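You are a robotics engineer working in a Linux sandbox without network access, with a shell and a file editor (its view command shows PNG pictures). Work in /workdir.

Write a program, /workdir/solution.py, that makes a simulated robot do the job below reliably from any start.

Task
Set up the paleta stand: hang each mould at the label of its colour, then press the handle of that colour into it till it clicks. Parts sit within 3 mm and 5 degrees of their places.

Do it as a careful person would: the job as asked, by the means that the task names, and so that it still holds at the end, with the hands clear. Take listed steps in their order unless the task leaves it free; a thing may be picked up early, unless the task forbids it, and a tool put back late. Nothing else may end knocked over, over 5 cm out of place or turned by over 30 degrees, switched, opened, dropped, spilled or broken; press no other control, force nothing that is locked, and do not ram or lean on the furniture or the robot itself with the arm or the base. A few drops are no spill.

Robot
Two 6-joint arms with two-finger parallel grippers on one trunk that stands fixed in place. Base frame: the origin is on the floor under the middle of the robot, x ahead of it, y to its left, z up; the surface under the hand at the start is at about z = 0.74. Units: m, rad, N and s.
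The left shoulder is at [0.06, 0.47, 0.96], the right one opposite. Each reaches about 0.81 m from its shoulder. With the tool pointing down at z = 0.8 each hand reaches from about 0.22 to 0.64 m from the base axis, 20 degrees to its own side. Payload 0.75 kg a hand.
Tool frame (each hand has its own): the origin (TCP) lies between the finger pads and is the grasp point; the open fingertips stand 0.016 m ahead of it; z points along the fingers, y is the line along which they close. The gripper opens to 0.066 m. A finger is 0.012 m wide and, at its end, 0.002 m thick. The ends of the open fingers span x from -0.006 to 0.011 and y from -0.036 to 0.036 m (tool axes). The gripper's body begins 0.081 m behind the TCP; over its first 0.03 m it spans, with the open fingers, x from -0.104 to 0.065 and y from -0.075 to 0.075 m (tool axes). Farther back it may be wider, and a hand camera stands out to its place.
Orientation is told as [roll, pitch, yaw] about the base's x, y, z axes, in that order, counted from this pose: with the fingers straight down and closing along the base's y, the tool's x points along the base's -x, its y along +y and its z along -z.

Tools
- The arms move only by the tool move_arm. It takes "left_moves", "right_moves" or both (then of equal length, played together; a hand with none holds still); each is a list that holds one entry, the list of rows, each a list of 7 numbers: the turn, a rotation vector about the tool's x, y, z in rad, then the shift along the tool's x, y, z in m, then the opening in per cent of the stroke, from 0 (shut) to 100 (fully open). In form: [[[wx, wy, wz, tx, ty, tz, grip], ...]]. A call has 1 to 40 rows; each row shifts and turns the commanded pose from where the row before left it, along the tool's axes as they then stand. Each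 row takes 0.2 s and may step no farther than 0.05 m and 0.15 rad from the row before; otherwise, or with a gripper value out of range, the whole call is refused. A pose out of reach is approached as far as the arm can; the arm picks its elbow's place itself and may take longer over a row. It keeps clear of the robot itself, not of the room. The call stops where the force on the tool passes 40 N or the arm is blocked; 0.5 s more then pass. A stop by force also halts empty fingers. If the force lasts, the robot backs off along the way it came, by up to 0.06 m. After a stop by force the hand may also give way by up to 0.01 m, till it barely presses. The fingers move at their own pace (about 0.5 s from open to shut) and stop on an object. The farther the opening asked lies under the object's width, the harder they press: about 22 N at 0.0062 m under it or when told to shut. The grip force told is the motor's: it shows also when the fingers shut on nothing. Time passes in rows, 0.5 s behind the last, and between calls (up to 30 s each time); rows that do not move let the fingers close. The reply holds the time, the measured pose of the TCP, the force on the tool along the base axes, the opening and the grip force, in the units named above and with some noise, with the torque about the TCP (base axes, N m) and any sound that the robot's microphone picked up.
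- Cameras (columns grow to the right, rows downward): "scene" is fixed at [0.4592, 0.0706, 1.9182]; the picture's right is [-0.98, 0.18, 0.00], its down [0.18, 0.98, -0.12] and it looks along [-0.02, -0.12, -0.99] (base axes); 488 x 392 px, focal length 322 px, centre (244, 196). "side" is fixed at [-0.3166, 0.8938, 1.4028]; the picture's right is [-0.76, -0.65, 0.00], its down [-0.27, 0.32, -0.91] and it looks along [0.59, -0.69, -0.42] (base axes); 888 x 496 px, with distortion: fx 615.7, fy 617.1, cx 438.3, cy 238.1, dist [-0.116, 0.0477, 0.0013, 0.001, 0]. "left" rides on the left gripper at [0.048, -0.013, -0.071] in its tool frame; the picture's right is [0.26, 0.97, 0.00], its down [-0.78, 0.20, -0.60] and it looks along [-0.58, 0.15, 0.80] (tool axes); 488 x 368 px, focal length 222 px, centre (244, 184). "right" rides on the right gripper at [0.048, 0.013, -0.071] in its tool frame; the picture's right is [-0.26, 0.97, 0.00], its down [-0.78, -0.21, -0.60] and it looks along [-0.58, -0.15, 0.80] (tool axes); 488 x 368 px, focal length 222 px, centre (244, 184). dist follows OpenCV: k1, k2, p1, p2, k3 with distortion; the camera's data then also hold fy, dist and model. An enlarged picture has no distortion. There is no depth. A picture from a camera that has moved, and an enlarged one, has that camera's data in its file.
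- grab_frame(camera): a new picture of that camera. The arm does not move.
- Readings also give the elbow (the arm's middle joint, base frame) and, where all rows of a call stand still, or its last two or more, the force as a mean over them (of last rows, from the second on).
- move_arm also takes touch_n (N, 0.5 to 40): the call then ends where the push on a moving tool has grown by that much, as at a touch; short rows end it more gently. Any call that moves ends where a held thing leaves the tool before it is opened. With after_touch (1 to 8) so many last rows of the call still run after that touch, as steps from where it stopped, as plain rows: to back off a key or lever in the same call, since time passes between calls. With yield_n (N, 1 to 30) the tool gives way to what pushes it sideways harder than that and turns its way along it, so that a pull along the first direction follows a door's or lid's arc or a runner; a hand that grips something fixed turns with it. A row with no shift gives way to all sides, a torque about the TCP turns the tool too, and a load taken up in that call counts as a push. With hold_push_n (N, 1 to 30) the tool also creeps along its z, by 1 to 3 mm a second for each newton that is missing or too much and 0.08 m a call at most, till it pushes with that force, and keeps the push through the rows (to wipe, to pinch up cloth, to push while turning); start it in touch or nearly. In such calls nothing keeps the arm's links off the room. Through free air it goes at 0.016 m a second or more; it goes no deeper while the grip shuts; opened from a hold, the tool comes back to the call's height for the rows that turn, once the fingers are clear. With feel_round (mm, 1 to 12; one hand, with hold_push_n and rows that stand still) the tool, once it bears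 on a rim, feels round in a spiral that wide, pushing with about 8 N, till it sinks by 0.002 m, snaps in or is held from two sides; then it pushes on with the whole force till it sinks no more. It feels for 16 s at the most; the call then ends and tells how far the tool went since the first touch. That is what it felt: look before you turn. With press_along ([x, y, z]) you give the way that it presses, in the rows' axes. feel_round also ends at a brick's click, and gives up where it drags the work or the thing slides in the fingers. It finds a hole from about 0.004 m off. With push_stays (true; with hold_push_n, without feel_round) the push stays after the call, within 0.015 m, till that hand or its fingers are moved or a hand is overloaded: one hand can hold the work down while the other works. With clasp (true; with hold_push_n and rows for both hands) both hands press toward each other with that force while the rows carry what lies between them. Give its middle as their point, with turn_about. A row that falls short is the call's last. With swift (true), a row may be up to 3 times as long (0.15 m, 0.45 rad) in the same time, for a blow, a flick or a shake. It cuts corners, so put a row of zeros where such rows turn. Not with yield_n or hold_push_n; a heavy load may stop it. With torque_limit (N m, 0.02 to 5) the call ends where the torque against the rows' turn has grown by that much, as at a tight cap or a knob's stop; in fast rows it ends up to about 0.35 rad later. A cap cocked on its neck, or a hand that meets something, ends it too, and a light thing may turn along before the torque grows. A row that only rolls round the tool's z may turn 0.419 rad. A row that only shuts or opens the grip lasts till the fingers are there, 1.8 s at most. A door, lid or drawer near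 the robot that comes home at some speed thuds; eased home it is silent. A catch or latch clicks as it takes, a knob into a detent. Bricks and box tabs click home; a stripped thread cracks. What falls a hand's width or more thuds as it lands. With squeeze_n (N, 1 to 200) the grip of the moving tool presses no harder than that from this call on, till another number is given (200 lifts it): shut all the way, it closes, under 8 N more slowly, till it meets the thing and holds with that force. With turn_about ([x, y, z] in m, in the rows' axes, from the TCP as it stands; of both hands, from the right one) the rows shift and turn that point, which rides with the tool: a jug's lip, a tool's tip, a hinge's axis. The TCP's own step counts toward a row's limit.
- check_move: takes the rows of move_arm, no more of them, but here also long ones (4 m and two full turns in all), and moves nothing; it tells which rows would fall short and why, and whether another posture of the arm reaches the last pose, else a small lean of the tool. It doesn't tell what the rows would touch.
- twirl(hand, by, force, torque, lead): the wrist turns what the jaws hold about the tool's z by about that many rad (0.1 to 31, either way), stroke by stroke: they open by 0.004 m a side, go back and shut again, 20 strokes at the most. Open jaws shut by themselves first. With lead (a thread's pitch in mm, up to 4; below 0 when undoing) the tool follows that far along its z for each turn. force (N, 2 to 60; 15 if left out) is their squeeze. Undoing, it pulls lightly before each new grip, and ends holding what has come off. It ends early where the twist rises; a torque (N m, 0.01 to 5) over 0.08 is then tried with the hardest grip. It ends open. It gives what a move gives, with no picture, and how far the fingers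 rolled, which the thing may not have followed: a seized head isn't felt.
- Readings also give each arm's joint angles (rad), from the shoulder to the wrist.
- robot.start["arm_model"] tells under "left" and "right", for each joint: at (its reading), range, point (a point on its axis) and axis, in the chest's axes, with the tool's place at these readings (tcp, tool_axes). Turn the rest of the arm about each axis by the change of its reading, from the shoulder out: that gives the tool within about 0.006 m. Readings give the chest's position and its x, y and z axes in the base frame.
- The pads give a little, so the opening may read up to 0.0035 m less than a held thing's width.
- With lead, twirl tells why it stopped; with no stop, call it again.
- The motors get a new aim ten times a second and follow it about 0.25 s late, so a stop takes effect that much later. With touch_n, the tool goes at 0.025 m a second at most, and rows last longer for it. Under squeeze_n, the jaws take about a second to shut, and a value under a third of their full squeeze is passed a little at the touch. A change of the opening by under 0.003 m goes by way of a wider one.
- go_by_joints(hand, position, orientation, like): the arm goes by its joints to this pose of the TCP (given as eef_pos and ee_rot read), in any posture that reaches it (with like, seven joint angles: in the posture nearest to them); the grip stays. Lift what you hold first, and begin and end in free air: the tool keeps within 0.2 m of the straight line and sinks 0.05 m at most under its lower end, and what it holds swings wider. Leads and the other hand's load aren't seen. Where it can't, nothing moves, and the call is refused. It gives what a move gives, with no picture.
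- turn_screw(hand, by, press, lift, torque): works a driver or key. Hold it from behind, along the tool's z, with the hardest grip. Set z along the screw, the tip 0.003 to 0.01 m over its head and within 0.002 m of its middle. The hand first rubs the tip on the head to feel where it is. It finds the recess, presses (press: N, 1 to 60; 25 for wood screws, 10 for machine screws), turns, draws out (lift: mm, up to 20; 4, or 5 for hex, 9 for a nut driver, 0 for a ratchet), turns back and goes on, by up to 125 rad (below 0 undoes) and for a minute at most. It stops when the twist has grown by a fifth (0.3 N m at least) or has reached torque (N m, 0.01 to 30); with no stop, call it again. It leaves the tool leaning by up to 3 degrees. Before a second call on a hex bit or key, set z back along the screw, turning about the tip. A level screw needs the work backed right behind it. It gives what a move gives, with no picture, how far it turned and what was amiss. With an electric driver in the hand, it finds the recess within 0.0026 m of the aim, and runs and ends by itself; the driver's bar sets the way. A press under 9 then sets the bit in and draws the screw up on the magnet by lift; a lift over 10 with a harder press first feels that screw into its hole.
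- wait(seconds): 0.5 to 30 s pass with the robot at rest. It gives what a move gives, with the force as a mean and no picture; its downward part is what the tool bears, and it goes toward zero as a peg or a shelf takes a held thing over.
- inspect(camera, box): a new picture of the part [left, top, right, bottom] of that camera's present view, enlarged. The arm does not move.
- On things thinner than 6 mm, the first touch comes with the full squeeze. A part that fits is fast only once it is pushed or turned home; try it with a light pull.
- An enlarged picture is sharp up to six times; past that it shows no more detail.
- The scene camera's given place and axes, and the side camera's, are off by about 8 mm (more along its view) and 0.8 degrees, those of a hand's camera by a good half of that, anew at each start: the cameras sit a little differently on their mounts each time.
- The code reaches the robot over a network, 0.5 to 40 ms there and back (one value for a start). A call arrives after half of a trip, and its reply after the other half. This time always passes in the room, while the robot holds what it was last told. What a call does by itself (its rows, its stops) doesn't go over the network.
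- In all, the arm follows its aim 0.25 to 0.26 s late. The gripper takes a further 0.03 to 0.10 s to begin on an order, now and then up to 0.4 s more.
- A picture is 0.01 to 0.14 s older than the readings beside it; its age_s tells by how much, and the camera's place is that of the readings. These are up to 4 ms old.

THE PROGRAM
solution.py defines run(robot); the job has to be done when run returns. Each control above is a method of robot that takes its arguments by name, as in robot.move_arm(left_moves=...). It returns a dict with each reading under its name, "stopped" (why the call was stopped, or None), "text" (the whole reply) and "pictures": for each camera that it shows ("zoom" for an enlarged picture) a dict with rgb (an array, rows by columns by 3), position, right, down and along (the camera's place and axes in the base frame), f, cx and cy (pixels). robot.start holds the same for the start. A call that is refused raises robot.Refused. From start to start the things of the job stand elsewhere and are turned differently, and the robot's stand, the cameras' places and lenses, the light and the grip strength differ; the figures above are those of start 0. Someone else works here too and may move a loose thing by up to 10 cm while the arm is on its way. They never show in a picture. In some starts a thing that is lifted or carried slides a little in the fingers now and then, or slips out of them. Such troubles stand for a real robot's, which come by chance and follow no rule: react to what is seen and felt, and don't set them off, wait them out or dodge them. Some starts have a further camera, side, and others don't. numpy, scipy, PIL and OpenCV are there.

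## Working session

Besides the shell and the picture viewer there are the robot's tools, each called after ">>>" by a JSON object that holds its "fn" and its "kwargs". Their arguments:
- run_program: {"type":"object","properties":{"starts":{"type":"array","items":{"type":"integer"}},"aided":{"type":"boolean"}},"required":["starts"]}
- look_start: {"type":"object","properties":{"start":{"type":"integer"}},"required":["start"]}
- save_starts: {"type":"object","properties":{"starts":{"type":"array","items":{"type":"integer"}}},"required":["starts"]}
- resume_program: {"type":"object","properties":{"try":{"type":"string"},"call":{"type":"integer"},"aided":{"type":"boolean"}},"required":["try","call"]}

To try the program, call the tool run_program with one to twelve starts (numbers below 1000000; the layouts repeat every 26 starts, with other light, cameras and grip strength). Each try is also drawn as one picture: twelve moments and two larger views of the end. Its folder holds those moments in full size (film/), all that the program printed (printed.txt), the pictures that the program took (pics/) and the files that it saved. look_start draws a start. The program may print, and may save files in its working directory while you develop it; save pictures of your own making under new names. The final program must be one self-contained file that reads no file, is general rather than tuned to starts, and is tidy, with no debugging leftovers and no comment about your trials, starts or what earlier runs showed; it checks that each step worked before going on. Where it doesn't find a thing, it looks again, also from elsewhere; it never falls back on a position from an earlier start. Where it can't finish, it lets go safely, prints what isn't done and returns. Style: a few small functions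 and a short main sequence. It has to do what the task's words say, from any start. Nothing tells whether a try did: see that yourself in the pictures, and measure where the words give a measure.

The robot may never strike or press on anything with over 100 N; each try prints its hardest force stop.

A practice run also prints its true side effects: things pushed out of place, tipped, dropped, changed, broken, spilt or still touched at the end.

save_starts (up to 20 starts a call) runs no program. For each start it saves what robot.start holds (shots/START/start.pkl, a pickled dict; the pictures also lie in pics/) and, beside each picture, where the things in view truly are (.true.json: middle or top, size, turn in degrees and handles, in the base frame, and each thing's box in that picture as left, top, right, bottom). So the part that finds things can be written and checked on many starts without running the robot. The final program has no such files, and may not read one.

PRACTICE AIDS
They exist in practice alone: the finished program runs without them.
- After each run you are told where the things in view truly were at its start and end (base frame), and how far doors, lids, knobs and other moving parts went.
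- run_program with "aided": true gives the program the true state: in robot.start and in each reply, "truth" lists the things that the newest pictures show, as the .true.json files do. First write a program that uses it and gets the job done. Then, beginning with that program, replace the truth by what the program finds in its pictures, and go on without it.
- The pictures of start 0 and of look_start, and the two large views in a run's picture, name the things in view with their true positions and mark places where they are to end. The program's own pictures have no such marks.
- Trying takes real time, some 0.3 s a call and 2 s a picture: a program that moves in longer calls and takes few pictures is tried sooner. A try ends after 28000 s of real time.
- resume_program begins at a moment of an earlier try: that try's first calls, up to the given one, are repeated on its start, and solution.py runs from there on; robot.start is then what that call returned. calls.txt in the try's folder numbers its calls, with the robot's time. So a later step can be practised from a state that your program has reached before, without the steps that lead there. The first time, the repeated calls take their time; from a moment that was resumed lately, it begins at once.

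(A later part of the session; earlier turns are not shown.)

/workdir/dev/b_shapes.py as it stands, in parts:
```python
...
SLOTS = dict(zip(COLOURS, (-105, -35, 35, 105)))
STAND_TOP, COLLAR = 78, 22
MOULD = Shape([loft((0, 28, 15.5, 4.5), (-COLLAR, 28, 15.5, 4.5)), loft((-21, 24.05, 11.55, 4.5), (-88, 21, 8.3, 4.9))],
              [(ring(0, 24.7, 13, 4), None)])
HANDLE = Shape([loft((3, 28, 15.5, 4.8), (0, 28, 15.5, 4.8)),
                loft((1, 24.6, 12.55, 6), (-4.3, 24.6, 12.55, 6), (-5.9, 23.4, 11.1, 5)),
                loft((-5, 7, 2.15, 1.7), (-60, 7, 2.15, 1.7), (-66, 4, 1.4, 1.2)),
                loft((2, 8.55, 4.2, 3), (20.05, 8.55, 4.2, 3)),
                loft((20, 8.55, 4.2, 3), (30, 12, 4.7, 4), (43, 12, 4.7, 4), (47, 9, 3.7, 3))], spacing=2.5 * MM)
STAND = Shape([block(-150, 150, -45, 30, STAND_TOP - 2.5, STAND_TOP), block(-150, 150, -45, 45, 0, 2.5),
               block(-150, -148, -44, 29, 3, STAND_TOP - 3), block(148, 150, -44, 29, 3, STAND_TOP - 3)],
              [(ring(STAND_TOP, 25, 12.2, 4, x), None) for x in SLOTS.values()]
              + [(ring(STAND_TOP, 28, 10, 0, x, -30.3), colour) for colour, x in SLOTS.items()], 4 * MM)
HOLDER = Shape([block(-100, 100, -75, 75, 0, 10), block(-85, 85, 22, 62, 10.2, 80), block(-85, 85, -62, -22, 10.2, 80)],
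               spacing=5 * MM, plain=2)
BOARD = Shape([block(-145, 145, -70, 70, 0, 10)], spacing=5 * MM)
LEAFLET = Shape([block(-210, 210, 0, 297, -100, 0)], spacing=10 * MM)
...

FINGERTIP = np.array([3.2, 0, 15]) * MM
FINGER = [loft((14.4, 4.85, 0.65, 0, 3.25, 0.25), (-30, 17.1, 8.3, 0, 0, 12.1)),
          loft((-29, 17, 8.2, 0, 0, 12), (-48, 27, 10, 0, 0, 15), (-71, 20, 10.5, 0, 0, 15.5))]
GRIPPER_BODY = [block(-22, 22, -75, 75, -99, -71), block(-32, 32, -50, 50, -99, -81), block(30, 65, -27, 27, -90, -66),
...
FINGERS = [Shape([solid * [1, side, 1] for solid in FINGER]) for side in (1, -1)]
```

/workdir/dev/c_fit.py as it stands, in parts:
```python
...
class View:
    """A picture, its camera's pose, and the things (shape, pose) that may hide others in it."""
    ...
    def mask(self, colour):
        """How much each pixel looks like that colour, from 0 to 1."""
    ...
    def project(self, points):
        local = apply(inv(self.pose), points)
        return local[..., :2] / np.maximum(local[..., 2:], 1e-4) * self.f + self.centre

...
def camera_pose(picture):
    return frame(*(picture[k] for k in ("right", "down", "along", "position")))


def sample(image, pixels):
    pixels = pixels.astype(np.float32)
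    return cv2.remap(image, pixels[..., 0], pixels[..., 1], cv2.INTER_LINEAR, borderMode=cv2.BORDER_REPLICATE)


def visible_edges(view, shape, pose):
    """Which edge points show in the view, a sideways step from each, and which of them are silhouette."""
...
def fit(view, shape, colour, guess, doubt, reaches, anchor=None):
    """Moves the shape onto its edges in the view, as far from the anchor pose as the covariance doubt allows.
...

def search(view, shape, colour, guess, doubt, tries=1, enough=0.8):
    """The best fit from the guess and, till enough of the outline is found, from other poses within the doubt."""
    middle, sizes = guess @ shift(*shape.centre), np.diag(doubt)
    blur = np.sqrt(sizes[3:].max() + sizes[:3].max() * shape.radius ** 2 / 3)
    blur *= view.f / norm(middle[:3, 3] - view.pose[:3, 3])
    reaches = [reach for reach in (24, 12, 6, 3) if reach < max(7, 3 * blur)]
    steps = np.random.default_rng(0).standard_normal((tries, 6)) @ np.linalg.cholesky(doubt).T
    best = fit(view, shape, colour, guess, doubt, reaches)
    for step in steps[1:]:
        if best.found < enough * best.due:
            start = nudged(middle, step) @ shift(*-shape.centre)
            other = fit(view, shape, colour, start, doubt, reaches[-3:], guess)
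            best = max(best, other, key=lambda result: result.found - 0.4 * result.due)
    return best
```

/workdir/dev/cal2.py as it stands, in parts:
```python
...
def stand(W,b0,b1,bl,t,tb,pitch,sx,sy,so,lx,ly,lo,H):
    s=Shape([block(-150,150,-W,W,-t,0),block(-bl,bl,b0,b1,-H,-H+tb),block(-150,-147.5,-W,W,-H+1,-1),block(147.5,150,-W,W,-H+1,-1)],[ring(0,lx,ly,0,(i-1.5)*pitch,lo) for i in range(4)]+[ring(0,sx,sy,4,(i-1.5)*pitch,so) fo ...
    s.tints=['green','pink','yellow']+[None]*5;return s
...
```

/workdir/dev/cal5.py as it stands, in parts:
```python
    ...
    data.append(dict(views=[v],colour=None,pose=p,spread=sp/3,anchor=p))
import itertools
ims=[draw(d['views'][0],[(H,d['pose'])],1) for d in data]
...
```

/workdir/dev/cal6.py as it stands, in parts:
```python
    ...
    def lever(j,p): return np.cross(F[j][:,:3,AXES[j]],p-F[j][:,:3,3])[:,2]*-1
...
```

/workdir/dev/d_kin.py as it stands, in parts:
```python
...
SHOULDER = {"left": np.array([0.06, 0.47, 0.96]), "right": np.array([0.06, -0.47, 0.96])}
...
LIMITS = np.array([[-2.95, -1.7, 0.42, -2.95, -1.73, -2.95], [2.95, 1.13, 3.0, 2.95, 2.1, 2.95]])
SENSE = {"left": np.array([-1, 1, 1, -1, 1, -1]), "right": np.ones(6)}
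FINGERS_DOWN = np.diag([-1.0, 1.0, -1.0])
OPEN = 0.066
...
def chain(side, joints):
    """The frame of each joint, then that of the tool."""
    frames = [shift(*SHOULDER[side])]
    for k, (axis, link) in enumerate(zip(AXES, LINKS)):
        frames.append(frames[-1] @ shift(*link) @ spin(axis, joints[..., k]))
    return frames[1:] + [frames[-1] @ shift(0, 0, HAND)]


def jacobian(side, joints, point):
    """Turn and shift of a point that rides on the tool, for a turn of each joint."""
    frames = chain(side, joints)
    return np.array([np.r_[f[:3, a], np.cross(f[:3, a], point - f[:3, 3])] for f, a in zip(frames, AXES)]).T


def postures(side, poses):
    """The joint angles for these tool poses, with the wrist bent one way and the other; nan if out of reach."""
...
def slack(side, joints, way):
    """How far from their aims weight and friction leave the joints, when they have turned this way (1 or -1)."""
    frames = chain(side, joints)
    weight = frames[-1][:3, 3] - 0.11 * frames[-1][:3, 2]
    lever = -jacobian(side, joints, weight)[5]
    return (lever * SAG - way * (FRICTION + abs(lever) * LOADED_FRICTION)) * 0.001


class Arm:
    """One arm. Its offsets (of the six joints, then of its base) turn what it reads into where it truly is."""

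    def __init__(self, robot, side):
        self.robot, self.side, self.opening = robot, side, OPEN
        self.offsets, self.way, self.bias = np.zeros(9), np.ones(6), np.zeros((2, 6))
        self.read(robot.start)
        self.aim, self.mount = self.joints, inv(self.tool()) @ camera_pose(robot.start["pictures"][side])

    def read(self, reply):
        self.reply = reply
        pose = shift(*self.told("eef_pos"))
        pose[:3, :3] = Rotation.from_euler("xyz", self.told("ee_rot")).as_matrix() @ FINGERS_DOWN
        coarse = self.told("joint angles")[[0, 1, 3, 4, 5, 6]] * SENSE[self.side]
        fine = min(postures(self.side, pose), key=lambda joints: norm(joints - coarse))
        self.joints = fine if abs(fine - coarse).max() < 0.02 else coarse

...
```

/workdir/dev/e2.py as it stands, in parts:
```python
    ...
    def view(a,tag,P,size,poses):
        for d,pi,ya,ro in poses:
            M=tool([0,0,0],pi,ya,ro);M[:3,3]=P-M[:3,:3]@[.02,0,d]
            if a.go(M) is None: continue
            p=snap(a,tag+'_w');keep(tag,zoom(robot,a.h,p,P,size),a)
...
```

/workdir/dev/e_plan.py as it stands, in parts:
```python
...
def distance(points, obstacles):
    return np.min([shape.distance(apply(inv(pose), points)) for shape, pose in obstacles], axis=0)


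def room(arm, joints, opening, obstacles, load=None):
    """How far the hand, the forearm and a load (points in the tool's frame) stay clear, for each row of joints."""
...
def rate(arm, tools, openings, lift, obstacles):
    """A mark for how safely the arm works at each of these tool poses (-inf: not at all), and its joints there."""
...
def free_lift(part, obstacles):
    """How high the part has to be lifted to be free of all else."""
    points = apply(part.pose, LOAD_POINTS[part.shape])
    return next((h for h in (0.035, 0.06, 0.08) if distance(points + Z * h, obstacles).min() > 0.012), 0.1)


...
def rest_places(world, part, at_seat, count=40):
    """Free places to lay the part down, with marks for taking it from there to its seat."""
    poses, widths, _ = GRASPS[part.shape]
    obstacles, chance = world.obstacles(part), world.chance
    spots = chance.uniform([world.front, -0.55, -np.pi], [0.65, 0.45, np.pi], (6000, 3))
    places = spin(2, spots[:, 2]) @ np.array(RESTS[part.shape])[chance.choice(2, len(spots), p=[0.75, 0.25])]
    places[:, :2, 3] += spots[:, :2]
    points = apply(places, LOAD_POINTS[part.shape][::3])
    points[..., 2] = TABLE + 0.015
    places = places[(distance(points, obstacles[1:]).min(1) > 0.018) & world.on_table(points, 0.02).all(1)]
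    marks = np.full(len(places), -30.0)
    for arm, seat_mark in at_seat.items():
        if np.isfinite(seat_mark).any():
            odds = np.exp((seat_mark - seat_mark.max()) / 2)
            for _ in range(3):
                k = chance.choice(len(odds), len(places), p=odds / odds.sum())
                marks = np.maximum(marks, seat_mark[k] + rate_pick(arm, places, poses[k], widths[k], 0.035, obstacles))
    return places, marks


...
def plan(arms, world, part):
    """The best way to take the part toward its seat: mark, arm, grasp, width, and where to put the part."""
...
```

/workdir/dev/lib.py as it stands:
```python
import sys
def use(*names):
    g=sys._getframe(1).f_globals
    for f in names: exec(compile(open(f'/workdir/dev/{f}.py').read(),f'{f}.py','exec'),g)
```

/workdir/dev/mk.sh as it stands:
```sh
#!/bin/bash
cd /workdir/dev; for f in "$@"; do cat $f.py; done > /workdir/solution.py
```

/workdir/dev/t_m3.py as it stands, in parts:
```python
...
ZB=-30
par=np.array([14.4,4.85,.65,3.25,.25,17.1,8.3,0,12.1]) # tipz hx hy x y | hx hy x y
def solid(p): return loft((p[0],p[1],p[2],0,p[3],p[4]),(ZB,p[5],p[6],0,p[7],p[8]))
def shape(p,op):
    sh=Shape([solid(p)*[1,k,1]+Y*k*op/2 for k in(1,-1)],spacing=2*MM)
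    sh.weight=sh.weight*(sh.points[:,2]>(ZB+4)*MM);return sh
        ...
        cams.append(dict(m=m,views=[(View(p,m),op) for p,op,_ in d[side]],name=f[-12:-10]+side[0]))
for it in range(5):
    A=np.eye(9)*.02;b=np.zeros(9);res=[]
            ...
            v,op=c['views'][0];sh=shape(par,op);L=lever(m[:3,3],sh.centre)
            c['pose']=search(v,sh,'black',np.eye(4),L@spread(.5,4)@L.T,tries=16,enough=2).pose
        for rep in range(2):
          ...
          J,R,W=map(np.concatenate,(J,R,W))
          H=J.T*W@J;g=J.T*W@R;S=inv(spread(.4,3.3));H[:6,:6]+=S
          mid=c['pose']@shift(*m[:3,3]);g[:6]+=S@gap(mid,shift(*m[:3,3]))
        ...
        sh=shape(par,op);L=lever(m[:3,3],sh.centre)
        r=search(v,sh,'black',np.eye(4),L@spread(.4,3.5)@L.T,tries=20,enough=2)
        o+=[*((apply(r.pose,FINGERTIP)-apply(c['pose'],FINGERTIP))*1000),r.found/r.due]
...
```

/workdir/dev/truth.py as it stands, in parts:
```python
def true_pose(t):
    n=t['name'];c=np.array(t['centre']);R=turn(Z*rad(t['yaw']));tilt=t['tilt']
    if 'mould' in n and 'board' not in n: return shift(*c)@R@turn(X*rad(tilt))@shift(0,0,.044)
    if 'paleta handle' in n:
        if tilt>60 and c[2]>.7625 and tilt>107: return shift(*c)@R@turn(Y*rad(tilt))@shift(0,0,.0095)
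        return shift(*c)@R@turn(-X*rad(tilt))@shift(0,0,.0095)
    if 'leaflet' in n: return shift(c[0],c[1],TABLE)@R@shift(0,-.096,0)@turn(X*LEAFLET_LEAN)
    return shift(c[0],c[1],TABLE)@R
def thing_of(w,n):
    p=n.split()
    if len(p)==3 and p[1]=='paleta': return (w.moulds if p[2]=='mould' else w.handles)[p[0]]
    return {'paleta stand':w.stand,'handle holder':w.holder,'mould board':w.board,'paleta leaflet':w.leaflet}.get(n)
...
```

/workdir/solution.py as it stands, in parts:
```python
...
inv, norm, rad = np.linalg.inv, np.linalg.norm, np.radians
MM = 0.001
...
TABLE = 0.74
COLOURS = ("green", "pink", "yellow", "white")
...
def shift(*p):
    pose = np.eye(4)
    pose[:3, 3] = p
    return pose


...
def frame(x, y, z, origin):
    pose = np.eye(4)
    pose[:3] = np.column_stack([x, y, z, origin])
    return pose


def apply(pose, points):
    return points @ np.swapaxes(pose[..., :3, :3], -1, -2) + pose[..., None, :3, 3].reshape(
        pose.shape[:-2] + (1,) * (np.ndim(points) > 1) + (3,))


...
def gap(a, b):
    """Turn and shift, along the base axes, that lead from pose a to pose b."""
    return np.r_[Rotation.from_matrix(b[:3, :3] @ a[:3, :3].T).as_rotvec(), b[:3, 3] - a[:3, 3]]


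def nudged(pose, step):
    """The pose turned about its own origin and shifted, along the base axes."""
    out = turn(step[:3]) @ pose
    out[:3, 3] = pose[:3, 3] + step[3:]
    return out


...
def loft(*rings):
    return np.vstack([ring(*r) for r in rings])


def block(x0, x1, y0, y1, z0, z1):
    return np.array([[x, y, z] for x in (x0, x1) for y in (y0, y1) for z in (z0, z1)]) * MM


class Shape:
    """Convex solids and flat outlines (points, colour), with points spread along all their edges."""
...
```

```bash
cd /workdir/dev; python3 - <<'E'
s=open('c_fit.py').read()
i=s.index('def search(')
s=s[:i]+'''def likely_poses(view, shape, colour, guess, doubt, count):
    """Poses within the doubt round the guess at which the shape's colours end most plainly at its outline."""
    index, side, outer, weight = visible_edges(view, shape, guess)
    tints = np.array([*shape.tints, None, colour], object)[shape.tag[index]]
    keep = np.flatnonzero((outer | (shape.tag[index] >= 0)) & tints.astype(bool))
    keep = keep[::1 + len(keep) // 80]
    middle = guess @ shift(*shape.centre)
    steps = np.random.default_rng(0).standard_normal((1500, 6)) @ np.linalg.cholesky(doubt).T * 1.2
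    scores = np.zeros(len(steps))
    for tint in set(tints[keep]):
        these = keep[tints[keep] == tint]
        for sign in (1, -1):
            points = apply(guess, shape.points[index[these]] - sign * 2 * MM * side[these])
            moved = points + np.cross(steps[:, None, :3], points - middle[:3, 3]) + steps[:, None, 3:]
            scores += sign * sample(view.mask(tint), view.project(moved)) @ weight[these]
    return [nudged(middle, step) @ shift(*-shape.centre) for step in steps[np.argsort(-scores)[:count]]]


def search(view, shape, colour, guess, doubt, tries=6, enough=0.8):
    """The best fit from the guess and, till enough of the outline is found, from other poses within the doubt."""
    best = fit(view, shape, colour, guess, doubt, (10, 5, 3))
    if best.found < enough * best.due:
        for start in likely_poses(view, shape, colour, guess, doubt, tries):
            other = fit(view, shape, colour, start, doubt, (10, 5, 3), guess)
            best = max(best, other, key=lambda result: result.found - 0.4 * result.due)
            if best.found >= enough * best.due:
                break
    return best
'''
open('c_fit.py','w').write(s)
s=open('t_m3.py').read().replace('par=np.array([14.4,4.85,.65,3.25,.25,17.1,8.3,0,12.1])','par=np.array([15.8,4.9,.76,3.41,.88,17.67,8.67,-.22,13.29])').replace('tries=16,enough=2','enough=.93').replace('tries=20,enough=2','enough=.93').replace('range(5)','range(3)')
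open('t_m3.py','w').write(s)
E
time python3 t_m3.py
```

```text
[15.8   4.9   0.76  3.41  0.87 17.67  8.67 -0.22 13.29] 0.24294495719765113 [0.47 0.03 0.05 0.47 0.05 0.14 0.1  0.46 0.15]
[15.81  4.9   0.76  3.41  0.87 17.67  8.67 -0.22 13.29] 0.24279891057954356 [0.47 0.03 0.05 0.47 0.05 0.14 0.1  0.46 0.15]
[15.8   4.9   0.76  3.41  0.88 17.67  8.67 -0.22 13.29] 0.17989507737949895 [0.47 0.03 0.05 0.47 0.05 0.14 0.1  0.46 0.15]
[-0.02  0.   -0.04 -0.01 -0.06  0.01] [0.16 0.23 0.29 3.86 3.08 5.1 ] [0.4 0.6 0.7 9.6 5.9 9.9]
[ 0.01  0.    0.05  0.99 -0.02  0.   -0.05  0.98] [1.36 0.73 3.77 1.   1.12 0.33 3.3  1.  ] [4.77 2.72 9.81 1.   3.41 1.15 8.6  1.  ] [-2.22 -1.65 -9.81  0.53 -2.99 -0.58 -8.6   0.52]
real	0m11.762s
user	0m11.507s
sys	0m0.455s
```

```bash
cd /workdir/dev; cat >> t_m3.py <<'E'
for c,d,e in zip(cams,D,E):
    if abs(d[[0,1,2,4,5,6]]).max()>1 or min(d[3],d[7])<.9: print(c['name'],d,e, c['m'][:3,:3].T@e[3:])
print(np.std([c['m'][:3,:3].T@e[3:] for c,e in zip(cams,E)],0))
E
time python3 t_m3.py
```

```text
[15.8   4.9   0.76  3.41  0.87 17.67  8.67 -0.22 13.29] 0.24294495719765113 [0.47 0.03 0.05 0.47 0.05 0.14 0.1  0.46 0.15]
[15.81  4.9   0.76  3.41  0.87 17.67  8.67 -0.22 13.29] 0.24279891057954356 [0.47 0.03 0.05 0.47 0.05 0.14 0.1  0.46 0.15]
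[15.8   4.9   0.76  3.41  0.88 17.67  8.67 -0.22 13.29] 0.17989507737949895 [0.47 0.03 0.05 0.47 0.05 0.14 0.1  0.46 0.15]
[-0.02  0.   -0.04 -0.01 -0.06  0.01] [0.16 0.23 0.29 3.86 3.08 5.1 ] [0.4 0.6 0.7 9.6 5.9 9.9]
[ 0.01  0.    0.05  0.99 -0.02  0.   -0.05  0.98] [1.36 0.73 3.77 1.   1.12 0.33 3.3  1.  ] [4.77 2.72 9.81 1.   3.41 1.15 8.6  1.  ] [-2.22 -1.65 -9.81  0.53 -2.99 -0.58 -8.6   0.52]
26r [ 0.15 -0.03 -0.18  0.88  0.24 -0.02 -0.52  0.99] [ 0.2  0.2 -0.   4.7 -3.9 -2.6] [-4.97 -1.3  -4.2 ]
27l [-1.91  2.72  6.81  0.64 -2.99 -0.46  8.49  0.69] [ 0.1 -0.2 -0.1 -7.9  3.6  9.8] [ 1.46  1.02 12.97]
29r [ 2.06 -1.26 -5.68  0.72  0.79 -0.05 -1.91  0.97] [ 0.   0.3 -0.1 -0.8 -4.2 -9.2] [-3.85  6.99 -6.26]
33r [ 0.05  0.03  0.17  1.   -0.73  0.01  2.13  0.95] [-0.   0.3  0.3 -3.1 -4.5  8.7] [-3.54 -1.86  9.46]
35r [ 0.03  0.1   0.23  0.92 -0.39 -0.05  1.2   0.97] [-0.4  0.2  0.3 -4.8  3.6  4.8] [4.71 0.12 6.07]
37r [ 0.14 -0.   -0.24  0.98  0.59  0.16 -1.4   0.95] [-0.2  0.2  0.   5.3 -0.7 -5.8] [-2.03 -0.49 -7.61]
38l [-1.49 -0.8   4.11  0.75 -0.57  0.01  1.44  0.97] [ 0.2 -0.1 -0.1 -3.4 -2.2  7.5] [-3.   -2.3   7.64]
38r [-0.    0.01 -0.25  1.    1.16  0.68 -3.46  0.94] [-0.  -0.3 -0.1  2.6  5.4 -8. ] [ 4.55  1.65 -8.74]
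41l [ 0.14  0.07 -0.7   1.    1.15 -0.29 -3.41  0.95] [ 0.  -0.3  0.1  2.5 -2.1 -9.9] [-1.37  3.53 -9.71]
41r [ 2.14  2.57 -7.12  0.6   3.41  1.15 -8.6   0.52] [-0.1 -0.2 -0.2  9.6  5.2 -9.6] [  2.56  -2.79 -14.04]
44l [-2.22 -1.65  6.88  0.69 -2.8  -0.33  7.6   0.69] [-0.  -0.1 -0.3 -6.5  2.   9.4] [ 0.27 -0.16 11.6 ]
47l [ 4.77  1.97 -9.81  0.53  1.64 -0.4  -4.28  0.92] [ 0.   0.  -0.5  6.4  2.9 -9.4] [  4.43   1.24 -10.8 ]
48r [ 0.01 -0.01 -0.07  1.    0.75  0.23 -1.83  1.  ] [-0.1  0.  -0.1  7.5  2.1 -4.8] [ 0.09 -3.39 -8.5 ]
51l [ 0.14 -0.15 -0.43  0.99  0.81 -0.58 -2.26  0.96] [ 0.2  0.  -0.1  2.2 -5.4 -7.1] [-4.65  1.43 -7.79]
[2.92 2.58 5.92]
real	0m11.416s
user	0m11.318s
sys	0m0.327s
```

```bash
cd /workdir/dev; python3 - <<'E'
s=open('a_geom.py').read()
s=s.replace('''def spread(degrees, millimetres):
    """The covariance of a turn and a shift with these standard deviations: one number each, or one for each axis."""
    return np.diag(np.r_[np.ones(3) * rad(degrees), np.ones(3) * millimetres * MM] ** 2)
''','''def spread(degrees, millimetres, axes=np.eye(4), point=None):
    """The covariance of turns and shifts of these sizes about and along the axes of a pose, felt at a point."""
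    root = np.kron(np.eye(2), axes[:3, :3]) * np.r_[np.ones(3) * rad(degrees), np.ones(3) * MM * millimetres]
    root = root if point is None else lever(axes[:3, 3], point) @ root
    return root @ root.T
''')
open('a_geom.py','w').write(s)
s=open('t_m3.py').read().replace("L@spread(.5,4)@L.T","spread(.3,(3.5,3.5,8),m,sh.centre)").replace("L@spread(.4,3.5)@L.T","spread(.3,(3.5,3.5,8),m,sh.centre)").replace("inv(spread(.4,3.3))","inv(spread(.3,(3.5,3.5,8),m))").replace("enough=.93","enough=.95,tries=12")
open('t_m3.py','w').write(s)
E
time python3 t_m3.py
```

```text
[15.89  4.9   0.76  3.36  0.88 17.69  8.68 -0.28 13.31] 0.23797313532325695 [0.9  0.03 0.05 0.73 0.05 0.25 0.17 0.77 0.25]
[15.9   4.9   0.76  3.35  0.88 17.69  8.68 -0.28 13.31] 0.24037282861766382 [0.9  0.03 0.05 0.73 0.05 0.25 0.17 0.77 0.25]
[15.9   4.9   0.77  3.35  0.89 17.69  8.69 -0.28 13.31] 0.18351008134915714 [0.9  0.03 0.05 0.73 0.05 0.25 0.17 0.77 0.25]
[-0.02 -0.   -0.03 -0.05 -0.04  0.08] [0.14 0.2  0.26 3.86 3.11 5.13] [0.4 0.5 0.7 9.5 6.  9.9]
[-0.   -0.    0.03  0.99  0.02  0.   -0.09  0.99] [0.13 0.11 0.15 1.   0.3  0.15 0.74 1.  ] [0.18 0.17 0.29 1.   0.37 0.27 1.21 1.  ] [-0.16 -0.17 -0.26  0.87 -0.37 -0.27 -1.21  0.92]
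26r [ 0.1  -0.03 -0.02  0.87  0.12 -0.06 -0.19  0.99] [ 0.1  0.2 -0.   4.7 -3.9 -2.5] [-4.97 -1.36 -4.12]
38r [-0.07 -0.01 -0.02  1.    0.36  0.2  -1.21  0.94] [-0.  -0.3 -0.1  2.5  5.5 -8. ] [ 4.68  1.7  -8.7 ]
[2.96 2.58 5.95]
real	0m13.317s
user	0m13.149s
sys	0m0.369s
```

```bash
cd /workdir/dev; python3 - <<'E'
s=open('b_shapes.py').read()
s=s.replace("FINGERTIP = np.array([3.2, 0, 15]) * MM","FINGERTIP = np.array([3.3, 0, 16]) * MM")
s=s.replace('''loft((14.4, 4.85, 0.65, 0, 3.25, 0.25), (-30, 17.1, 8.3, 0, 0, 12.1)),
          loft((-29, 17, 8.2, 0, 0, 12), (-48, 27, 10, 0, 0, 15), (-71, 20, 10.5, 0, 0, 15.5))]''','''loft((15.9, 4.9, 0.77, 0, 3.35, 0.89), (-30, 17.7, 8.7, 0, -0.3, 13.3)),
          loft((-29, 17.5, 8.5, 0, 0, 13), (-48, 27, 11, 0, 0, 16.5), (-71, 22, 11, 0, 0, 17))]''')
open('b_shapes.py','w').write(s)

s=open('d_kin.py').read()
i=s.index('class Arm:')
s=s[:i]+'''def miss(a, b):
    """One number for how far apart two poses are, in metres."""
    return norm(gap(a, b) * [0.05, 0.05, 0.05, 1, 1, 0.7])


class Trouble(Exception):
    """A step did not go as it should."""


class Arm:
    """One arm. Its offsets (of the six joints, then of its base) turn what it reads into where it truly is."""

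    def __init__(self, robot, side):
        self.robot, self.side, self.opening = robot, side, OPEN
        self.offsets, self.way, self.bias = np.zeros(9), np.ones(6), np.zeros((2, 6))
        self.load = self.grip = self.aim = None
        self.read(robot.start)
        self.looked_from = self.joints
        self.told_mount = self.mount = inv(self.tool()) @ camera_pose(robot.start["pictures"][side])

    def told(self, name):
        return np.array(self.reply[f"{self.side}_{name}"])

    def read(self, reply):
        self.reply = reply
        self.joints = self.told("joint angles")[[0, 1, 3, 4, 5, 6]] * SENSE[self.side]
        axes = Rotation.from_euler("xyz", self.told("ee_rot")).as_matrix() @ FINGERS_DOWN
        self.refine(frame(*axes.T, self.told("eef_pos")))

    def refine(self, pose):
        """Takes the joint angles from a reading of the tool's pose, which is finer than their own."""
        fine = min(postures(self.side, pose), key=lambda joints: norm(joints - self.joints))
        if abs(fine - self.joints).max() < 0.03:
            self.joints = fine

    def picture(self):
        picture = self.robot.grab_frame(camera=self.side)["pictures"][self.side]
        self.refine(camera_pose(picture) @ inv(self.told_mount))
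        return picture

    def frames(self, joints):
        return [shift(*self.offsets[6:]) @ f for f in chain(self.side, joints + self.offsets[:6])]

    def tool(self):
        return self.frames(self.joints)[-1]

    def camera(self):
        return self.tool() @ self.mount

    def fingers(self, tool):
        return [(shape, tool @ shift(*Y * side * self.told("opening") / 2)) for shape, side in zip(FINGERS, (1, -1))]

    def motion(self, point):
        """How a change of the offsets moves a point that rides on the tool."""
        return np.c_[jacobian(self.side, self.joints + self.offsets[:6], point - self.offsets[6:]), np.eye(6)[:, 3:]]

    def correct(self, step):
        self.offsets += step

    def solve(self, poses):
        """Joint readings for these tool poses, with the wrist bent one way and the other; nan if there are none."""
        joints = postures(self.side, shift(*-self.offsets[6:]) @ poses) - self.offsets[:6]
        joints[~((joints > LIMITS[0]) & (joints < LIMITS[1])).all(-1)] = np.nan
        return joints

    def sync(self, joints):
        """Goes to joints close by, which makes the commanded pose known."""
        pose = chain(self.side, joints)[-1]
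        self.read(self.robot.go_by_joints(
            hand=self.side, position=pose[:3, 3].tolist(), like=np.insert(joints * SENSE[self.side], 2, 0).tolist(),
            orientation=Rotation.from_matrix(pose[:3, :3] @ FINGERS_DOWN).as_euler("xyz").tolist()))
        self.aim = joints

    def rows(self, aim):
        """The rows that take the joints' aims straight to these."""
        for count in itertools.count(1 + int(abs(aim - self.aim).max() / 0.2)):
            poses = chain(self.side, np.linspace(self.aim, aim, count + 1))[-1]
            steps = np.array([gap(np.eye(4), step) for step in inv(poses[:-1]) @ poses[1:]])
            if norm(steps[:, :3], axis=1).max() < 0.149 and norm(steps[:, 3:], axis=1).max() < 0.049:
                self.aim = aim
                return [[*step, 100 * self.opening / OPEN] for step in steps.tolist()]

    def send(self, aims, **options):
        """Moves the joints' aims through these."""
        rows = [row for aim in aims for row in self.rows(aim)]
        for first in range(0, len(rows), 40):
            self.read(self.robot.move_arm(**{f"{self.side}_moves": [rows[first:first + 40]]}, **options))
            if self.reply["stopped"]:
                self.aim = self.joints
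                raise Trouble(f"the {self.side} arm was stopped: {self.reply['stopped']}")
            if "as far as the arm can" in self.reply["text"]:
                self.sync(self.joints - slack(self.side, self.joints, 0))
                raise Trouble(f"the {self.side} arm fell short")

    def set_opening(self, opening):
        self.opening = min(opening, OPEN)
        self.send([self.aim])

    def follow(self, path, **options):
        """Moves the joints through a path, aiming past it by what weight and friction will take."""
        aims, last = [], self.joints
        for joints in path:
            self.way = np.where(abs(joints - last) > 0.0015, np.sign(joints - last), self.way)
            bias = np.where(self.way > 0, *self.bias)
            aims.append(joints - slack(self.side, joints, self.way) - bias)
            last = joints
        self.send(aims, **options)

    def line(self, goal, step=0.015):
        """Joint readings along the straight way to this tool pose."""
        start = self.tool()
        whole = gap(start, goal)
        count = 1 + int(max(norm(whole[:3]) / 0.1, norm(whole[3:]) / step))
        poses = np.array([nudged(start, whole * (k + 1) / count) for k in range(count)])
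        path = self.solve(poses)[int(self.joints[4] + self.offsets[4] < 0)]
        if not abs(np.diff([self.joints, *path], axis=0)).max() < 0.8:
            raise Trouble(f"the {self.side} arm has no straight way")
        return path

    def glide(self, goal, within=np.inf, tries=4):
        """Goes straight to a tool pose, and corrects till it is within that distance of it."""
        for _ in range(tries):
            path = self.line(goal)
            self.follow(path)
            self.bias += 0.7 * np.clip(self.joints - path[-1], -0.012, 0.012) * [self.way > 0, self.way < 0]
            if miss(self.tool(), goal) < within:
                return
'''
open('d_kin.py','w').write(s)
E
cat > f_world.py <<'E'


# ---------------------------------------------------------------- the table and what is on it

class Thing:
    """A shape with its colour and, once it has been seen, its pose."""

    def __init__(self, shape, colour=None, name=""):
        self.shape, self.colour, self.name, self.pose = shape, colour, name, None

    def middle(self):
        return self.pose @ shift(*self.shape.centre)

    def camera(self):
        return self.pose

    def motion(self, point):
        return lever(self.middle()[:3, 3], point)

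    def correct(self, step):
        if self.pose is not None:
            self.pose = nudged(self.middle(), step) @ shift(*-self.shape.centre)


class World:
    """The arms, the scene camera and the things, with one covariance for all that is unsure about them."""

    def __init__(self, robot):
        self.robot, self.arms, self.chance = robot, [Arm(robot, side) for side in SHOULDER], np.random.default_rng(0)
        self.stand, self.holder = Thing(STAND, None, "stand"), Thing(HOLDER, "teal", "holder")
        self.board, self.leaflet = Thing(BOARD, "teal", "board"), Thing(LEAFLET, "white", "leaflet")
        self.moulds = {colour: Thing(MOULD, colour, f"{colour} mould") for colour in COLOURS}
        self.handles = {colour: Thing(HANDLE, colour, f"{colour} handle") for colour in COLOURS}
        self.things = [self.stand, self.holder, self.board, self.leaflet, *self.moulds.values(), *self.handles.values()]
        self.eye = Thing(Shape([block(-1, 1, -1, 1, -1, 1)]))
        owners = [*self.arms, self.eye, *self.things]
        ends = np.cumsum([0] + [9 if owner in self.arms else 6 for owner in owners])
        self.span = {owner: slice(a, b) for owner, a, b in zip(owners, ends, ends[1:])}
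        self.doubt = np.zeros((ends[-1], ends[-1]))
        for arm in self.arms:
            self.loosen(arm, np.diag(np.r_[rad([1, 1.2, 1.2, 2.5, 2.5, 2.5]), [3 * MM] * 3] ** 2))
        self.set_table(0.3, -0.62, 0.5)

    def set_table(self, front, right, left):
        """Takes the table's edges; a wall may stand at its right end and a loaded table at its left."""
        self.front, self.right, self.left = front, right, left
        top = TABLE / MM
        self.fixed = [(Shape([solid], spacing=1), np.eye(4)) for solid in (
            block(0, 1200, -900, 900, 600, top - 2), block(-300, 187, -630, 630, 700, 835),
            block(-60, 165, 365, 575, 830, 850), block(-60, 165, -575, -365, 830, 850),
            block(-20, 135, 400, 540, 830, 1010), block(-20, 135, -540, -400, 830, 1010),
            block(-220, -90, -60, 60, 830, 2000), block(-500, 1200, -1000, right / MM - 15, 0, 2000),
            block(200, 1200, left / MM + 20, 1200, 600, top + 55))]

    def on_table(self, points, margin):
        x, y = points[..., 0], points[..., 1]
        return (x > self.front + margin) & (y > self.right + margin) & (y < self.left - margin)

    def placed(self, but=None):
        """Shapes and poses of the things that stand somewhere, all but one."""
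        return [(t.shape, t.pose) for t in self.things if t is not but and t.pose is not None]

    def obstacles(self, but=None):
        return self.fixed + self.placed(but)

    def seat(self, part):
        """Where a part belongs: a mould's rim, and so its handle's lid, lies a collar's height over the stand."""
        return self.stand.pose @ shift(SLOTS[part.colour] * MM, 0, (STAND_TOP + COLLAR) * MM)

    def loosen(self, owner, doubt):
        self.doubt[self.span[owner], self.span[owner]] += doubt

    def place(self, thing, pose, doubt, by=None):
        """Gives a thing a new pose, which has that doubt of its own and shares the doubt of what it is placed by."""
        thing.pose = pose
        mixing = np.eye(len(self.doubt))
        mixing[self.span[thing]] = 0
        if by is not None:
            mixing[self.span[thing], self.span[by]] = by.motion(thing.middle()[:3, 3])
        self.doubt = mixing @ self.doubt @ mixing.T
        self.loosen(thing, doubt)

    def relation(self, eye, thing):
        """How all that is unsure shifts a thing as one camera sees it."""
        rows = np.zeros((6, len(self.doubt)))
        rows[:, self.span[thing]], rows[:, self.span[eye]] = np.eye(6), -eye.motion(thing.middle()[:3, 3])
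        return rows

    def aim_view(self, view, eye, but=None):
        """Puts the view at its camera's place, with all that may hide a thing from it."""
        view.pose, view.hiders = eye.camera(), self.placed(but)
        if eye in self.arms:
            view.hiders += eye.fingers(eye.tool())
            if eye.load:
                view.hiders.append((eye.load.shape, eye.tool() @ eye.grip))

    def measure(self, eye, view, thing, enough=0.5):
        """Fits a thing in a view. If it is there, the cameras and things share out the error as their doubts say."""
        self.aim_view(view, eye, thing)
        rows = self.relation(eye, thing)
        doubt = rows @ self.doubt @ rows.T
        found = search(view, thing.shape, thing.colour, thing.pose, doubt)
        if found.found > max(8, enough * found.due):
            gain = self.doubt @ rows.T @ inv(doubt)
            step = gain @ gap(thing.middle(), found.pose @ shift(*thing.shape.centre))
            self.doubt -= gain @ (doubt - found.doubt) @ gain.T
            for owner, span in self.span.items():
                owner.correct(step[span])
            thing.pose = eye.camera() @ inv(view.pose) @ found.pose
        return found
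E
cat > h_act.py <<'E'


# ---------------------------------------------------------------- looking with a hand

def find_mount(arm, picture):
    """Finds where the camera truly sits on the hand, from the fingers in its picture; tells how well they fit."""
    fingers = Shape([FINGER[0] * [1, side, 1] + Y * side * arm.told("opening") / 2 for side in (1, -1)], spacing=2 * MM)
    fingers.weight *= fingers.points[:, 2] > -26 * MM
    doubt = spread(0.3, (3.5, 3.5, 8), arm.told_mount, fingers.centre)
    found = search(View(picture, arm.told_mount), fingers, "black", np.eye(4), doubt, 12, 0.95)
    arm.mount = inv(found.pose) @ arm.told_mount
    return found.found / found.due


def check_load(arm, view):
    """Finds how the load sits between the fingers."""
    part = arm.load
    view.pose, view.hiders = arm.mount, arm.fingers(np.eye(4))
    doubt = spread((2, 6, 2), (3, 0.8, 3), shift(*FINGERTIP - 5 * MM * Z), apply(arm.grip, part.shape.centre))
    found = search(view, part.shape, part.colour, arm.grip, doubt)
    arm.grip = found.pose
    return found


def look(arm, world, picture=None):
    """Brings the arm's offsets, its load's place in the hand and the things into line with a new picture."""
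    view = View(picture or arm.picture())
    moved = min(norm(arm.joints - arm.looked_from), 1.5)
    world.loosen(arm, np.diag(np.r_[rad([0.1, 0.15, 0.15, 0.5, 0.5, 0.5]), [1.5 * MM] * 3] ** 2) * (0.1 + moved))
    arm.looked_from = arm.joints
    fits = {arm.load: check_load(arm, view)} if arm.load else {}
    near = [t for t in world.things if t.pose is not None and t is not world.leaflet]
    for thing in sorted(near, key=lambda t: -norm(t.middle()[:3, 3] - arm.tool()[:3, 3])):
        world.aim_view(view, arm, thing)
        if norm(thing.middle()[:3, 3] - view.pose[:3, 3]) < 0.45 and visible_edges(view, thing.shape, thing.pose)[3].sum() > 25:
            fits[thing] = world.measure(arm, view, thing)
    return fits


# ---------------------------------------------------------------- moving

CLEARANCE = 0.02
PARKED = {"left": np.array([0.7, -1.0, 2.05, 0, 2.0, 0]), "right": np.array([-0.7, -1.0, 2.05, 0, 2.0, 0])}


def route(arm, world, goal):
    """Joint readings that lead to the goal clear of everything; near its two ends the way may be as tight as they are."""
    obstacles, opening = world.obstacles(), max(arm.opening, arm.told("opening"))
    load = apply(arm.grip, LOAD_POINTS[arm.load.shape]) if arm.load else None
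    ends = np.array([arm.joints, goal])
    tips, had = arm.frames(ends)[-1][:, :3, 3], room(arm, ends, opening, obstacles, load)

    @functools.lru_cache(None)
    def free(a, b):
        joints = np.linspace(a, b, 2 + int(abs(np.subtract(b, a)) @ [35, 35, 30, 12, 14, 8]))
        away = norm(arm.frames(joints)[-1][:, None, :3, 3] - tips, axis=2)
        needed = np.minimum((had - MM + 0.2 * away).min(1), CLEARANCE)
        return (room(arm, joints, opening, obstacles, load) > needed).all()

    for size in (0.4, 0.7, 1, 1):
        lifts = world.chance.uniform([-0.2, -1.1, -0.3, 0, -0.5, 0], [0.2, -0.1, 0.7, 0, 0.5, 0], (2, 10, 6)) * size
        vias = [[tuple(end), *map(tuple, np.clip(end + lift, *(LIMITS + [[0.05], [-0.05]])))] for end, lift in zip(ends, lifts)]
        ways = [list(dict.fromkeys([vias[0][0], a, b, vias[1][0]])) for a in vias[0] for b in vias[1]]
        for way in sorted(ways, key=lambda way: abs(np.diff(way, axis=0) * [3, 3, 2, 1, 1, 1]).max(1, initial=0).sum()):
            legs = list(zip(way, way[1:]))
            if all(free(*leg) for leg in legs[:1] + legs[:0:-1]):
                return np.array(way[1:])
    raise Trouble(f"the {arm.side} arm finds no free way")


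def travel(arm, world, goal):
    arm.follow(np.repeat(route(arm, world, goal), 2, axis=0))


def lookout(arm, world, tool, bend, load=None):
    """Joint readings from which the hand sees a tool pose at a safe distance."""
    poses = np.array([shift(0, 0, up) @ tool @ shift(0, 0, -back) for back in (0.1, 0.07, 0.04, 0) for up in (0.06, 0.03, 0)])
    joints = arm.solve(poses)[bend]
    joints = joints[abs(joints - arm.solve(tool)[bend]).max(1) < 0.9]
    if not len(joints):
        raise Trouble(f"the {arm.side} arm cannot get there")
    return joints[np.minimum(room(arm, joints, arm.opening, world.obstacles(), load), 0.035).argmax()]


def settle(arm, world, goal, within, tries=5):
    """Moves and looks in turn till the tool is that close to its goal: a function, as it shifts with what is seen."""
    for _ in range(tries):
        arm.glide(goal(), within)
        fits = look(arm, world)
        if miss(arm.tool(), goal()) < 1.2 * within:
            break
    return fits


def pick(arm, world, part, grasp, width):
    lift = free_lift(part, world.obstacles(part))
    arm.opening = min(width + 9 * MM, OPEN)
    mark, joints = rate(arm, (part.pose @ grasp)[None], np.array([arm.opening]), lift, world.obstacles(part))
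    travel(arm, world, lookout(arm, world, part.pose @ grasp, int(joints[0, 2, 4] < 0)))
    look(arm, world)
    for back, within in ((BACK, 4 * MM), (0.015, 2 * MM), (0, 1.5 * MM)):
        settle(arm, world, lambda: part.pose @ grasp @ shift(0, 0, -back), within)
    arm.set_opening(0)
    arm.load, arm.grip, part.pose = part, inv(arm.tool()) @ part.pose, None
    arm.glide(shift(0, 0, lift) @ arm.tool())
    look(arm, world)


def put(arm, world, place, width, heights):
    """Lowers the load onto a place (a function that gives its pose)."""
    part = arm.load
    marks, joints = rate(arm, np.array([place(), place() @ HALF_TURN]) @ inv(arm.grip), np.array([width + 6 * MM] * 2),
                         heights[0], world.obstacles())
    way = (np.eye(4), HALF_TURN)[marks.argmax()]

    def tool(height):
        return shift(0, 0, height) @ place() @ way @ inv(arm.grip)

    load = apply(arm.grip, LOAD_POINTS[part.shape])
    travel(arm, world, lookout(arm, world, tool(heights[0]), int(joints[marks.argmax(), 2, 4] < 0), load))
    look(arm, world)
    for height in heights:
        settle(arm, world, lambda: tool(height), 1.5 * MM)


def release(arm, world, width):
    part, pose = arm.load, arm.tool() @ arm.grip
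    arm.set_opening(width + 7 * MM)
    arm.load = None
    world.place(part, pose, spread(3, 2), arm)
    arm.glide(arm.tool() @ shift(0, 0, -BACK))
    look(arm, world)
E
sed -i 's/^import itertools/import functools\nimport itertools/' a_geom.py
cat > z_log.py <<'E'


import pickle,time,traceback
np.set_printoptions(precision=1,suppress=True,linewidth=170)
def dg(v): return np.r_[np.degrees(v[:3]),v[3:]*1000].round(1)
LOG=[]
_look=look
def look(arm,world,picture=None):
    p=picture or arm.picture();before=arm.tool();t0=time.process_time()
    rec=dict(side=arm.side,pic=p,joints=arm.joints,aim=arm.aim,way=arm.way,opening=float(arm.told('opening')),mount=arm.mount,before=before,force=arm.told('ft_force'),
             prior={t.name:t.pose for t in world.things},grip0=arm.grip)
    fits=_look(arm,world,p)
    rec.update(tool=arm.tool(),offsets=arm.offsets.copy(),poses={t.name:t.pose for t in world.things},load=arm.load and arm.load.name,grip=arm.grip,
               fits={t.name:tuple(f) for t,f in fits.items()})
    LOG.append(rec)
    print('L%d'%(len(LOG)-1),arm.side[0],'t%.0f'%arm.reply['time_s'],'d',dg(gap(before,arm.tool())),' '.join('%s:%d/%d'%(''.join(w[0] for w in t.name.split()) if ' ' in t.name else t.name[:2],f.found,f.due) for t,f in fits.items()),
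          'grip',dg(gap(rec['grip0'],arm.grip)) if arm.load else '','F',arm.told('ft_force'),'%.1fs'%(time.process_time()-t0),flush=True)
    return fits
def save_log():
    for r in LOG: r['pic']={**r['pic'],'rgb':cv2.imencode('.png',r['pic']['rgb'])[1]}
    pickle.dump(LOG,open('log.pkl','wb'))
E
cat > e7.py <<'E'
def run(robot):
    try: go(robot)
    except Exception: traceback.print_exc(file=sys.stdout)
    save_log()
import sys
def go(robot):
    w=World(robot);w.set_table(.32,-.69,.5)
    for t in robot.start['truth']:
        th=thing_of(w,t['name'])
        if th is not None: w.place(th,true_pose(t),spread((.1,.1,.5),(.7,.7,.3)) if th.shape is not HANDLE else spread(3,3))
    for h in w.handles.values(): h.pose=None
    for a in w.arms:
        p=a.picture();print('mount',find_mount(a,p));look(a,w,p)
        a.sync(a.joints+[0,-.15,.08,0,.07,0]);look(a,w)
    L,R=w.arms
    R.follow([R.joints+[0,-.3,.2,0,.1,0],PARKED['right']])
    for c in ('green','pink'):
        part=w.moulds[c]
        m,arm,grasp,width,place=plan([L],w,part);print(c,m,width,place,grasp*100)
        pick(arm,w,part,grasp,width);print('open',arm.told('opening'))
        put(arm,w,lambda:w.seat(part) if place is None else place,width,(.08,.04,.003) if place is None else (.035,.003))
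        release(arm,w,width)
        print(c,'off seat',dg(gap(w.seat(part),part.pose)))
    travel(L,w,PARKED['left'])
E
./mk.sh a_geom b_shapes c_fit d_kin e_plan f_world g_survey h_act truth z_log e7; cd ..; time python3 -c "import solution"; python3 -c "
import pickle;d=pickle.load(open('shots/0/start.pkl','rb'));print(d.keys())"
```

```text
dict_keys(['stopped', 'text', 'time_s', 'left_eef_pos', 'left_ee_rot', 'left_ft_force', 'left_torque', 'left_opening', 'left_finger_force', 'left_joint angles', 'left_elbow', 'right_eef_pos', 'right_ee_rot', 'right_ft_force', 'right_torque', 'right_opening', 'right_finger_force', 'right_joint angles', 'right_elbow', 'chest position', 'chest axes', 'pictures', 'arm_model'])
real	0m1.819s
user	0m1.523s
sys	0m0.372s
```

>>> {"fn": "run_program", "kwargs": {"starts": [0], "aided": true}}

```text
start 0: the program ran to its end; ended at 55 s after 61 calls; force stops 0; side effects: pop mould pink is still touched; picture: runs/017_start0/film.png
truly, at the start (base frame, m): paleta stand middle [0.503, -0.073, 0.779], turned -107.0 degrees; green paleta mould middle [0.528, 0.238, 0.765], turned -73.0 degrees; pink paleta mould middle [0.486, 0.376, 0.765], turned -73.0 degrees; yellow paleta mould middle [0.55, 0.169, 0.765], turned -73.0 degrees; white paleta mould middle [0.507, 0.307, 0.765], turned -73.0 degrees; green paleta handle middle [0.367, -0.535, 0.758], turned 112.0 degrees; pink paleta handle middle [0.652, -0.406, 0.758], turned -71.0 degrees; yellow paleta handle middle [0.405, -0.293, 0.758], turned -31.0 degrees; white paleta handle middle [0.521, -0.351, 0.816], turned -85.0 degrees; handle holder middle [0.485, -0.4, 0.78], turned -85.0 degrees; mould board middle [0.518, 0.273, 0.748], turned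 -73.0 degrees
truly, at the end (base frame, m): paleta stand middle [0.504, -0.074, 0.779], turned -107.0 degrees; green paleta mould middle [0.534, 0.027, 0.796], turned 73.0 degrees; pink paleta mould middle [0.488, 0.378, 0.803], turned -72.0 degrees; yellow paleta mould middle [0.55, 0.169, 0.765], turned -73.0 degrees; white paleta mould middle [0.507, 0.307, 0.765], turned -73.0 degrees; green paleta handle middle [0.367, -0.535, 0.758], turned 112.0 degrees; pink paleta handle middle [0.652, -0.406, 0.758], turned -71.0 degrees; yellow paleta handle middle [0.405, -0.293, 0.758], turned -31.0 degrees; white paleta handle middle [0.521, -0.351, 0.816], turned -85.0 degrees; mould board middle [0.518, 0.273, 0.748], turned -73.0 degrees; folded blue t-shirt middle [0.543, 0.648, 0.771], turned -89.0 degrees; folded blue t-shirt middle [0.547, 0.641, 0.75], turned -91.0 degrees
103 bo:20/20 st:134/139 grip [ 0.1  0.3 -0.1 -0.   0.   0.1] F [-7.9  9.6 -0.6] 0.1s
L15 l t31 d [ 0.1  0.   0.  -0.1  0.2 -0.3] gm:85/100 st:101/119 grip [-0.  -0.9  0.1  0.1  0.  -0.1] F [ 0.4 -1.6  2.2] 0.0s
L16 l t33 d [ 0.1  0.1  0.   0.1  0.2 -0.6] gm:85/103 st:100/123 grip [ 0.3  1.  -0.  -0.1  0.  -0. ] F [-7.1  7.5  2.7] 0.0s
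L17 l t34 d [ 0.1  0.  -0.  -0.2 -0.2 -0.3] gm:84/100 st:106/119 grip [-0.1 -1.1  0.   0.1 -0.   0. ] F [ 4.8 -5.8 -5.7] 0.0s
L18 l t35 d [ 0.  -0.  -0.   0.2 -0.1  0.1] gm:84/103 st:89/109 grip [ 0.1  1.2  0.  -0.1  0.  -0. ] F [ 6.1 -8.9 -4.8] 0.0s
L19 l t36 d [-0.   0.   0.   0.2 -0.1  0.1] gm:84/100 st:110/126 grip [-0.1 -1.2 -0.   0.1 -0.   0. ] F [ 0.6 -1.3 -5.7] 0.1s
L20 l t38 d [ 0.   0.2  0.1 -1.2  0.6 -0.3] gm:83/103 st:84/124 grip [ 0.3  0.9  0.  -0.1  0.1 -0. ] F [ 3.2 -2.2  2.2] 0.2s
L21 l t41 d [-0.  -0.3 -0.4  0.  -0.5  0.3] bo:19/19 st:119/181 gm:66/85 grip  F [ 8.  -9.4 -3.9] 0.2s
green off seat [ -1.1  -0.3 179.5   0.7  -0.7   0.2]
pink -7.389585450194206 0.056 None [[   0.  -100.     0.     0. ]
 [ -38.3    0.   -92.4    1.6]
 [  92.4    0.   -38.3   -0.8]
 [   0.     0.     0.   100. ]]
L22 l t48 d [-0.4 -0.1  0.6 -0.9 -0.4  1.8] ym:31/31 bo:52/81 wm:80/94 pm:122/127 grip  F [ 7.6 -3.  -1.4] 0.1s
L23 l t51 d [ 0.1  0.  -0.1 -0.3  0.1  0.4] bo:35/35 wm:66/76 pm:91/105 grip  F [-4.2  1.   2.7] 0.2s
L24 l t52 d [-0.  -0.  -0.   0.  -0.1 -0.1] bo:22/29 wm:36/45 pm:79/102 grip  F [-5.5  1.2  2.6] 0.2s
L25 l t53 d [-0.   0.  -0.   0.2  0.2  0.1] bo:21/23 wm:26/32 pm:74/101 grip  F [-5.6  1.4  3.3] 0.1s
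L26 l t55 d [ 0.   0.   0.   0.3 -0.3 -0.6] pm:95/118 wm:48/51 grip [-0.2 -0.5 -0.4 -1.7  0.1 -0.8] F [-1.1  1.6 -6.4] 0.1s
open 0.0551
Traceback (most recent call last):
  File "solution.py", line 1033, in run
    try: go(robot)
         ~~^^^^^^^
  File "solution.py", line 1052, in go
    put(arm,w,lambda:w.seat(part) if place is None else place,width,(.08,.04,.003) if place is None else (.035,.003))
    ~~~^^^^^^^^^^^^^^^^^^^^^^^^^^^^^^^^^^^^^^^^^^^^^^^^^^^^^^^^^^^^^^^^^^^^^^^^^^^^^^^^^^^^^^^^^^^^^^^^^^^^^^^^^^^^^^
  File "solution.py", line 982, in put
    travel(arm, world, lookout(arm, world, tool(heights[0]), int(joints[marks.argmax(), 2, 4] < 0), load))
                       ~~~~~~~^^^^^^^^^^^^^^^^^^^^^^^^^^^^^^^^^^^^^^^^^^^^^^^^^^^^^^^^^^^^^^^^^^^^^^^^^^^
  File "solution.py", line 943, in lookout
    raise Trouble(f"the {arm.side} arm cannot get there")
<run_path>.Trouble: the left arm cannot get there
```

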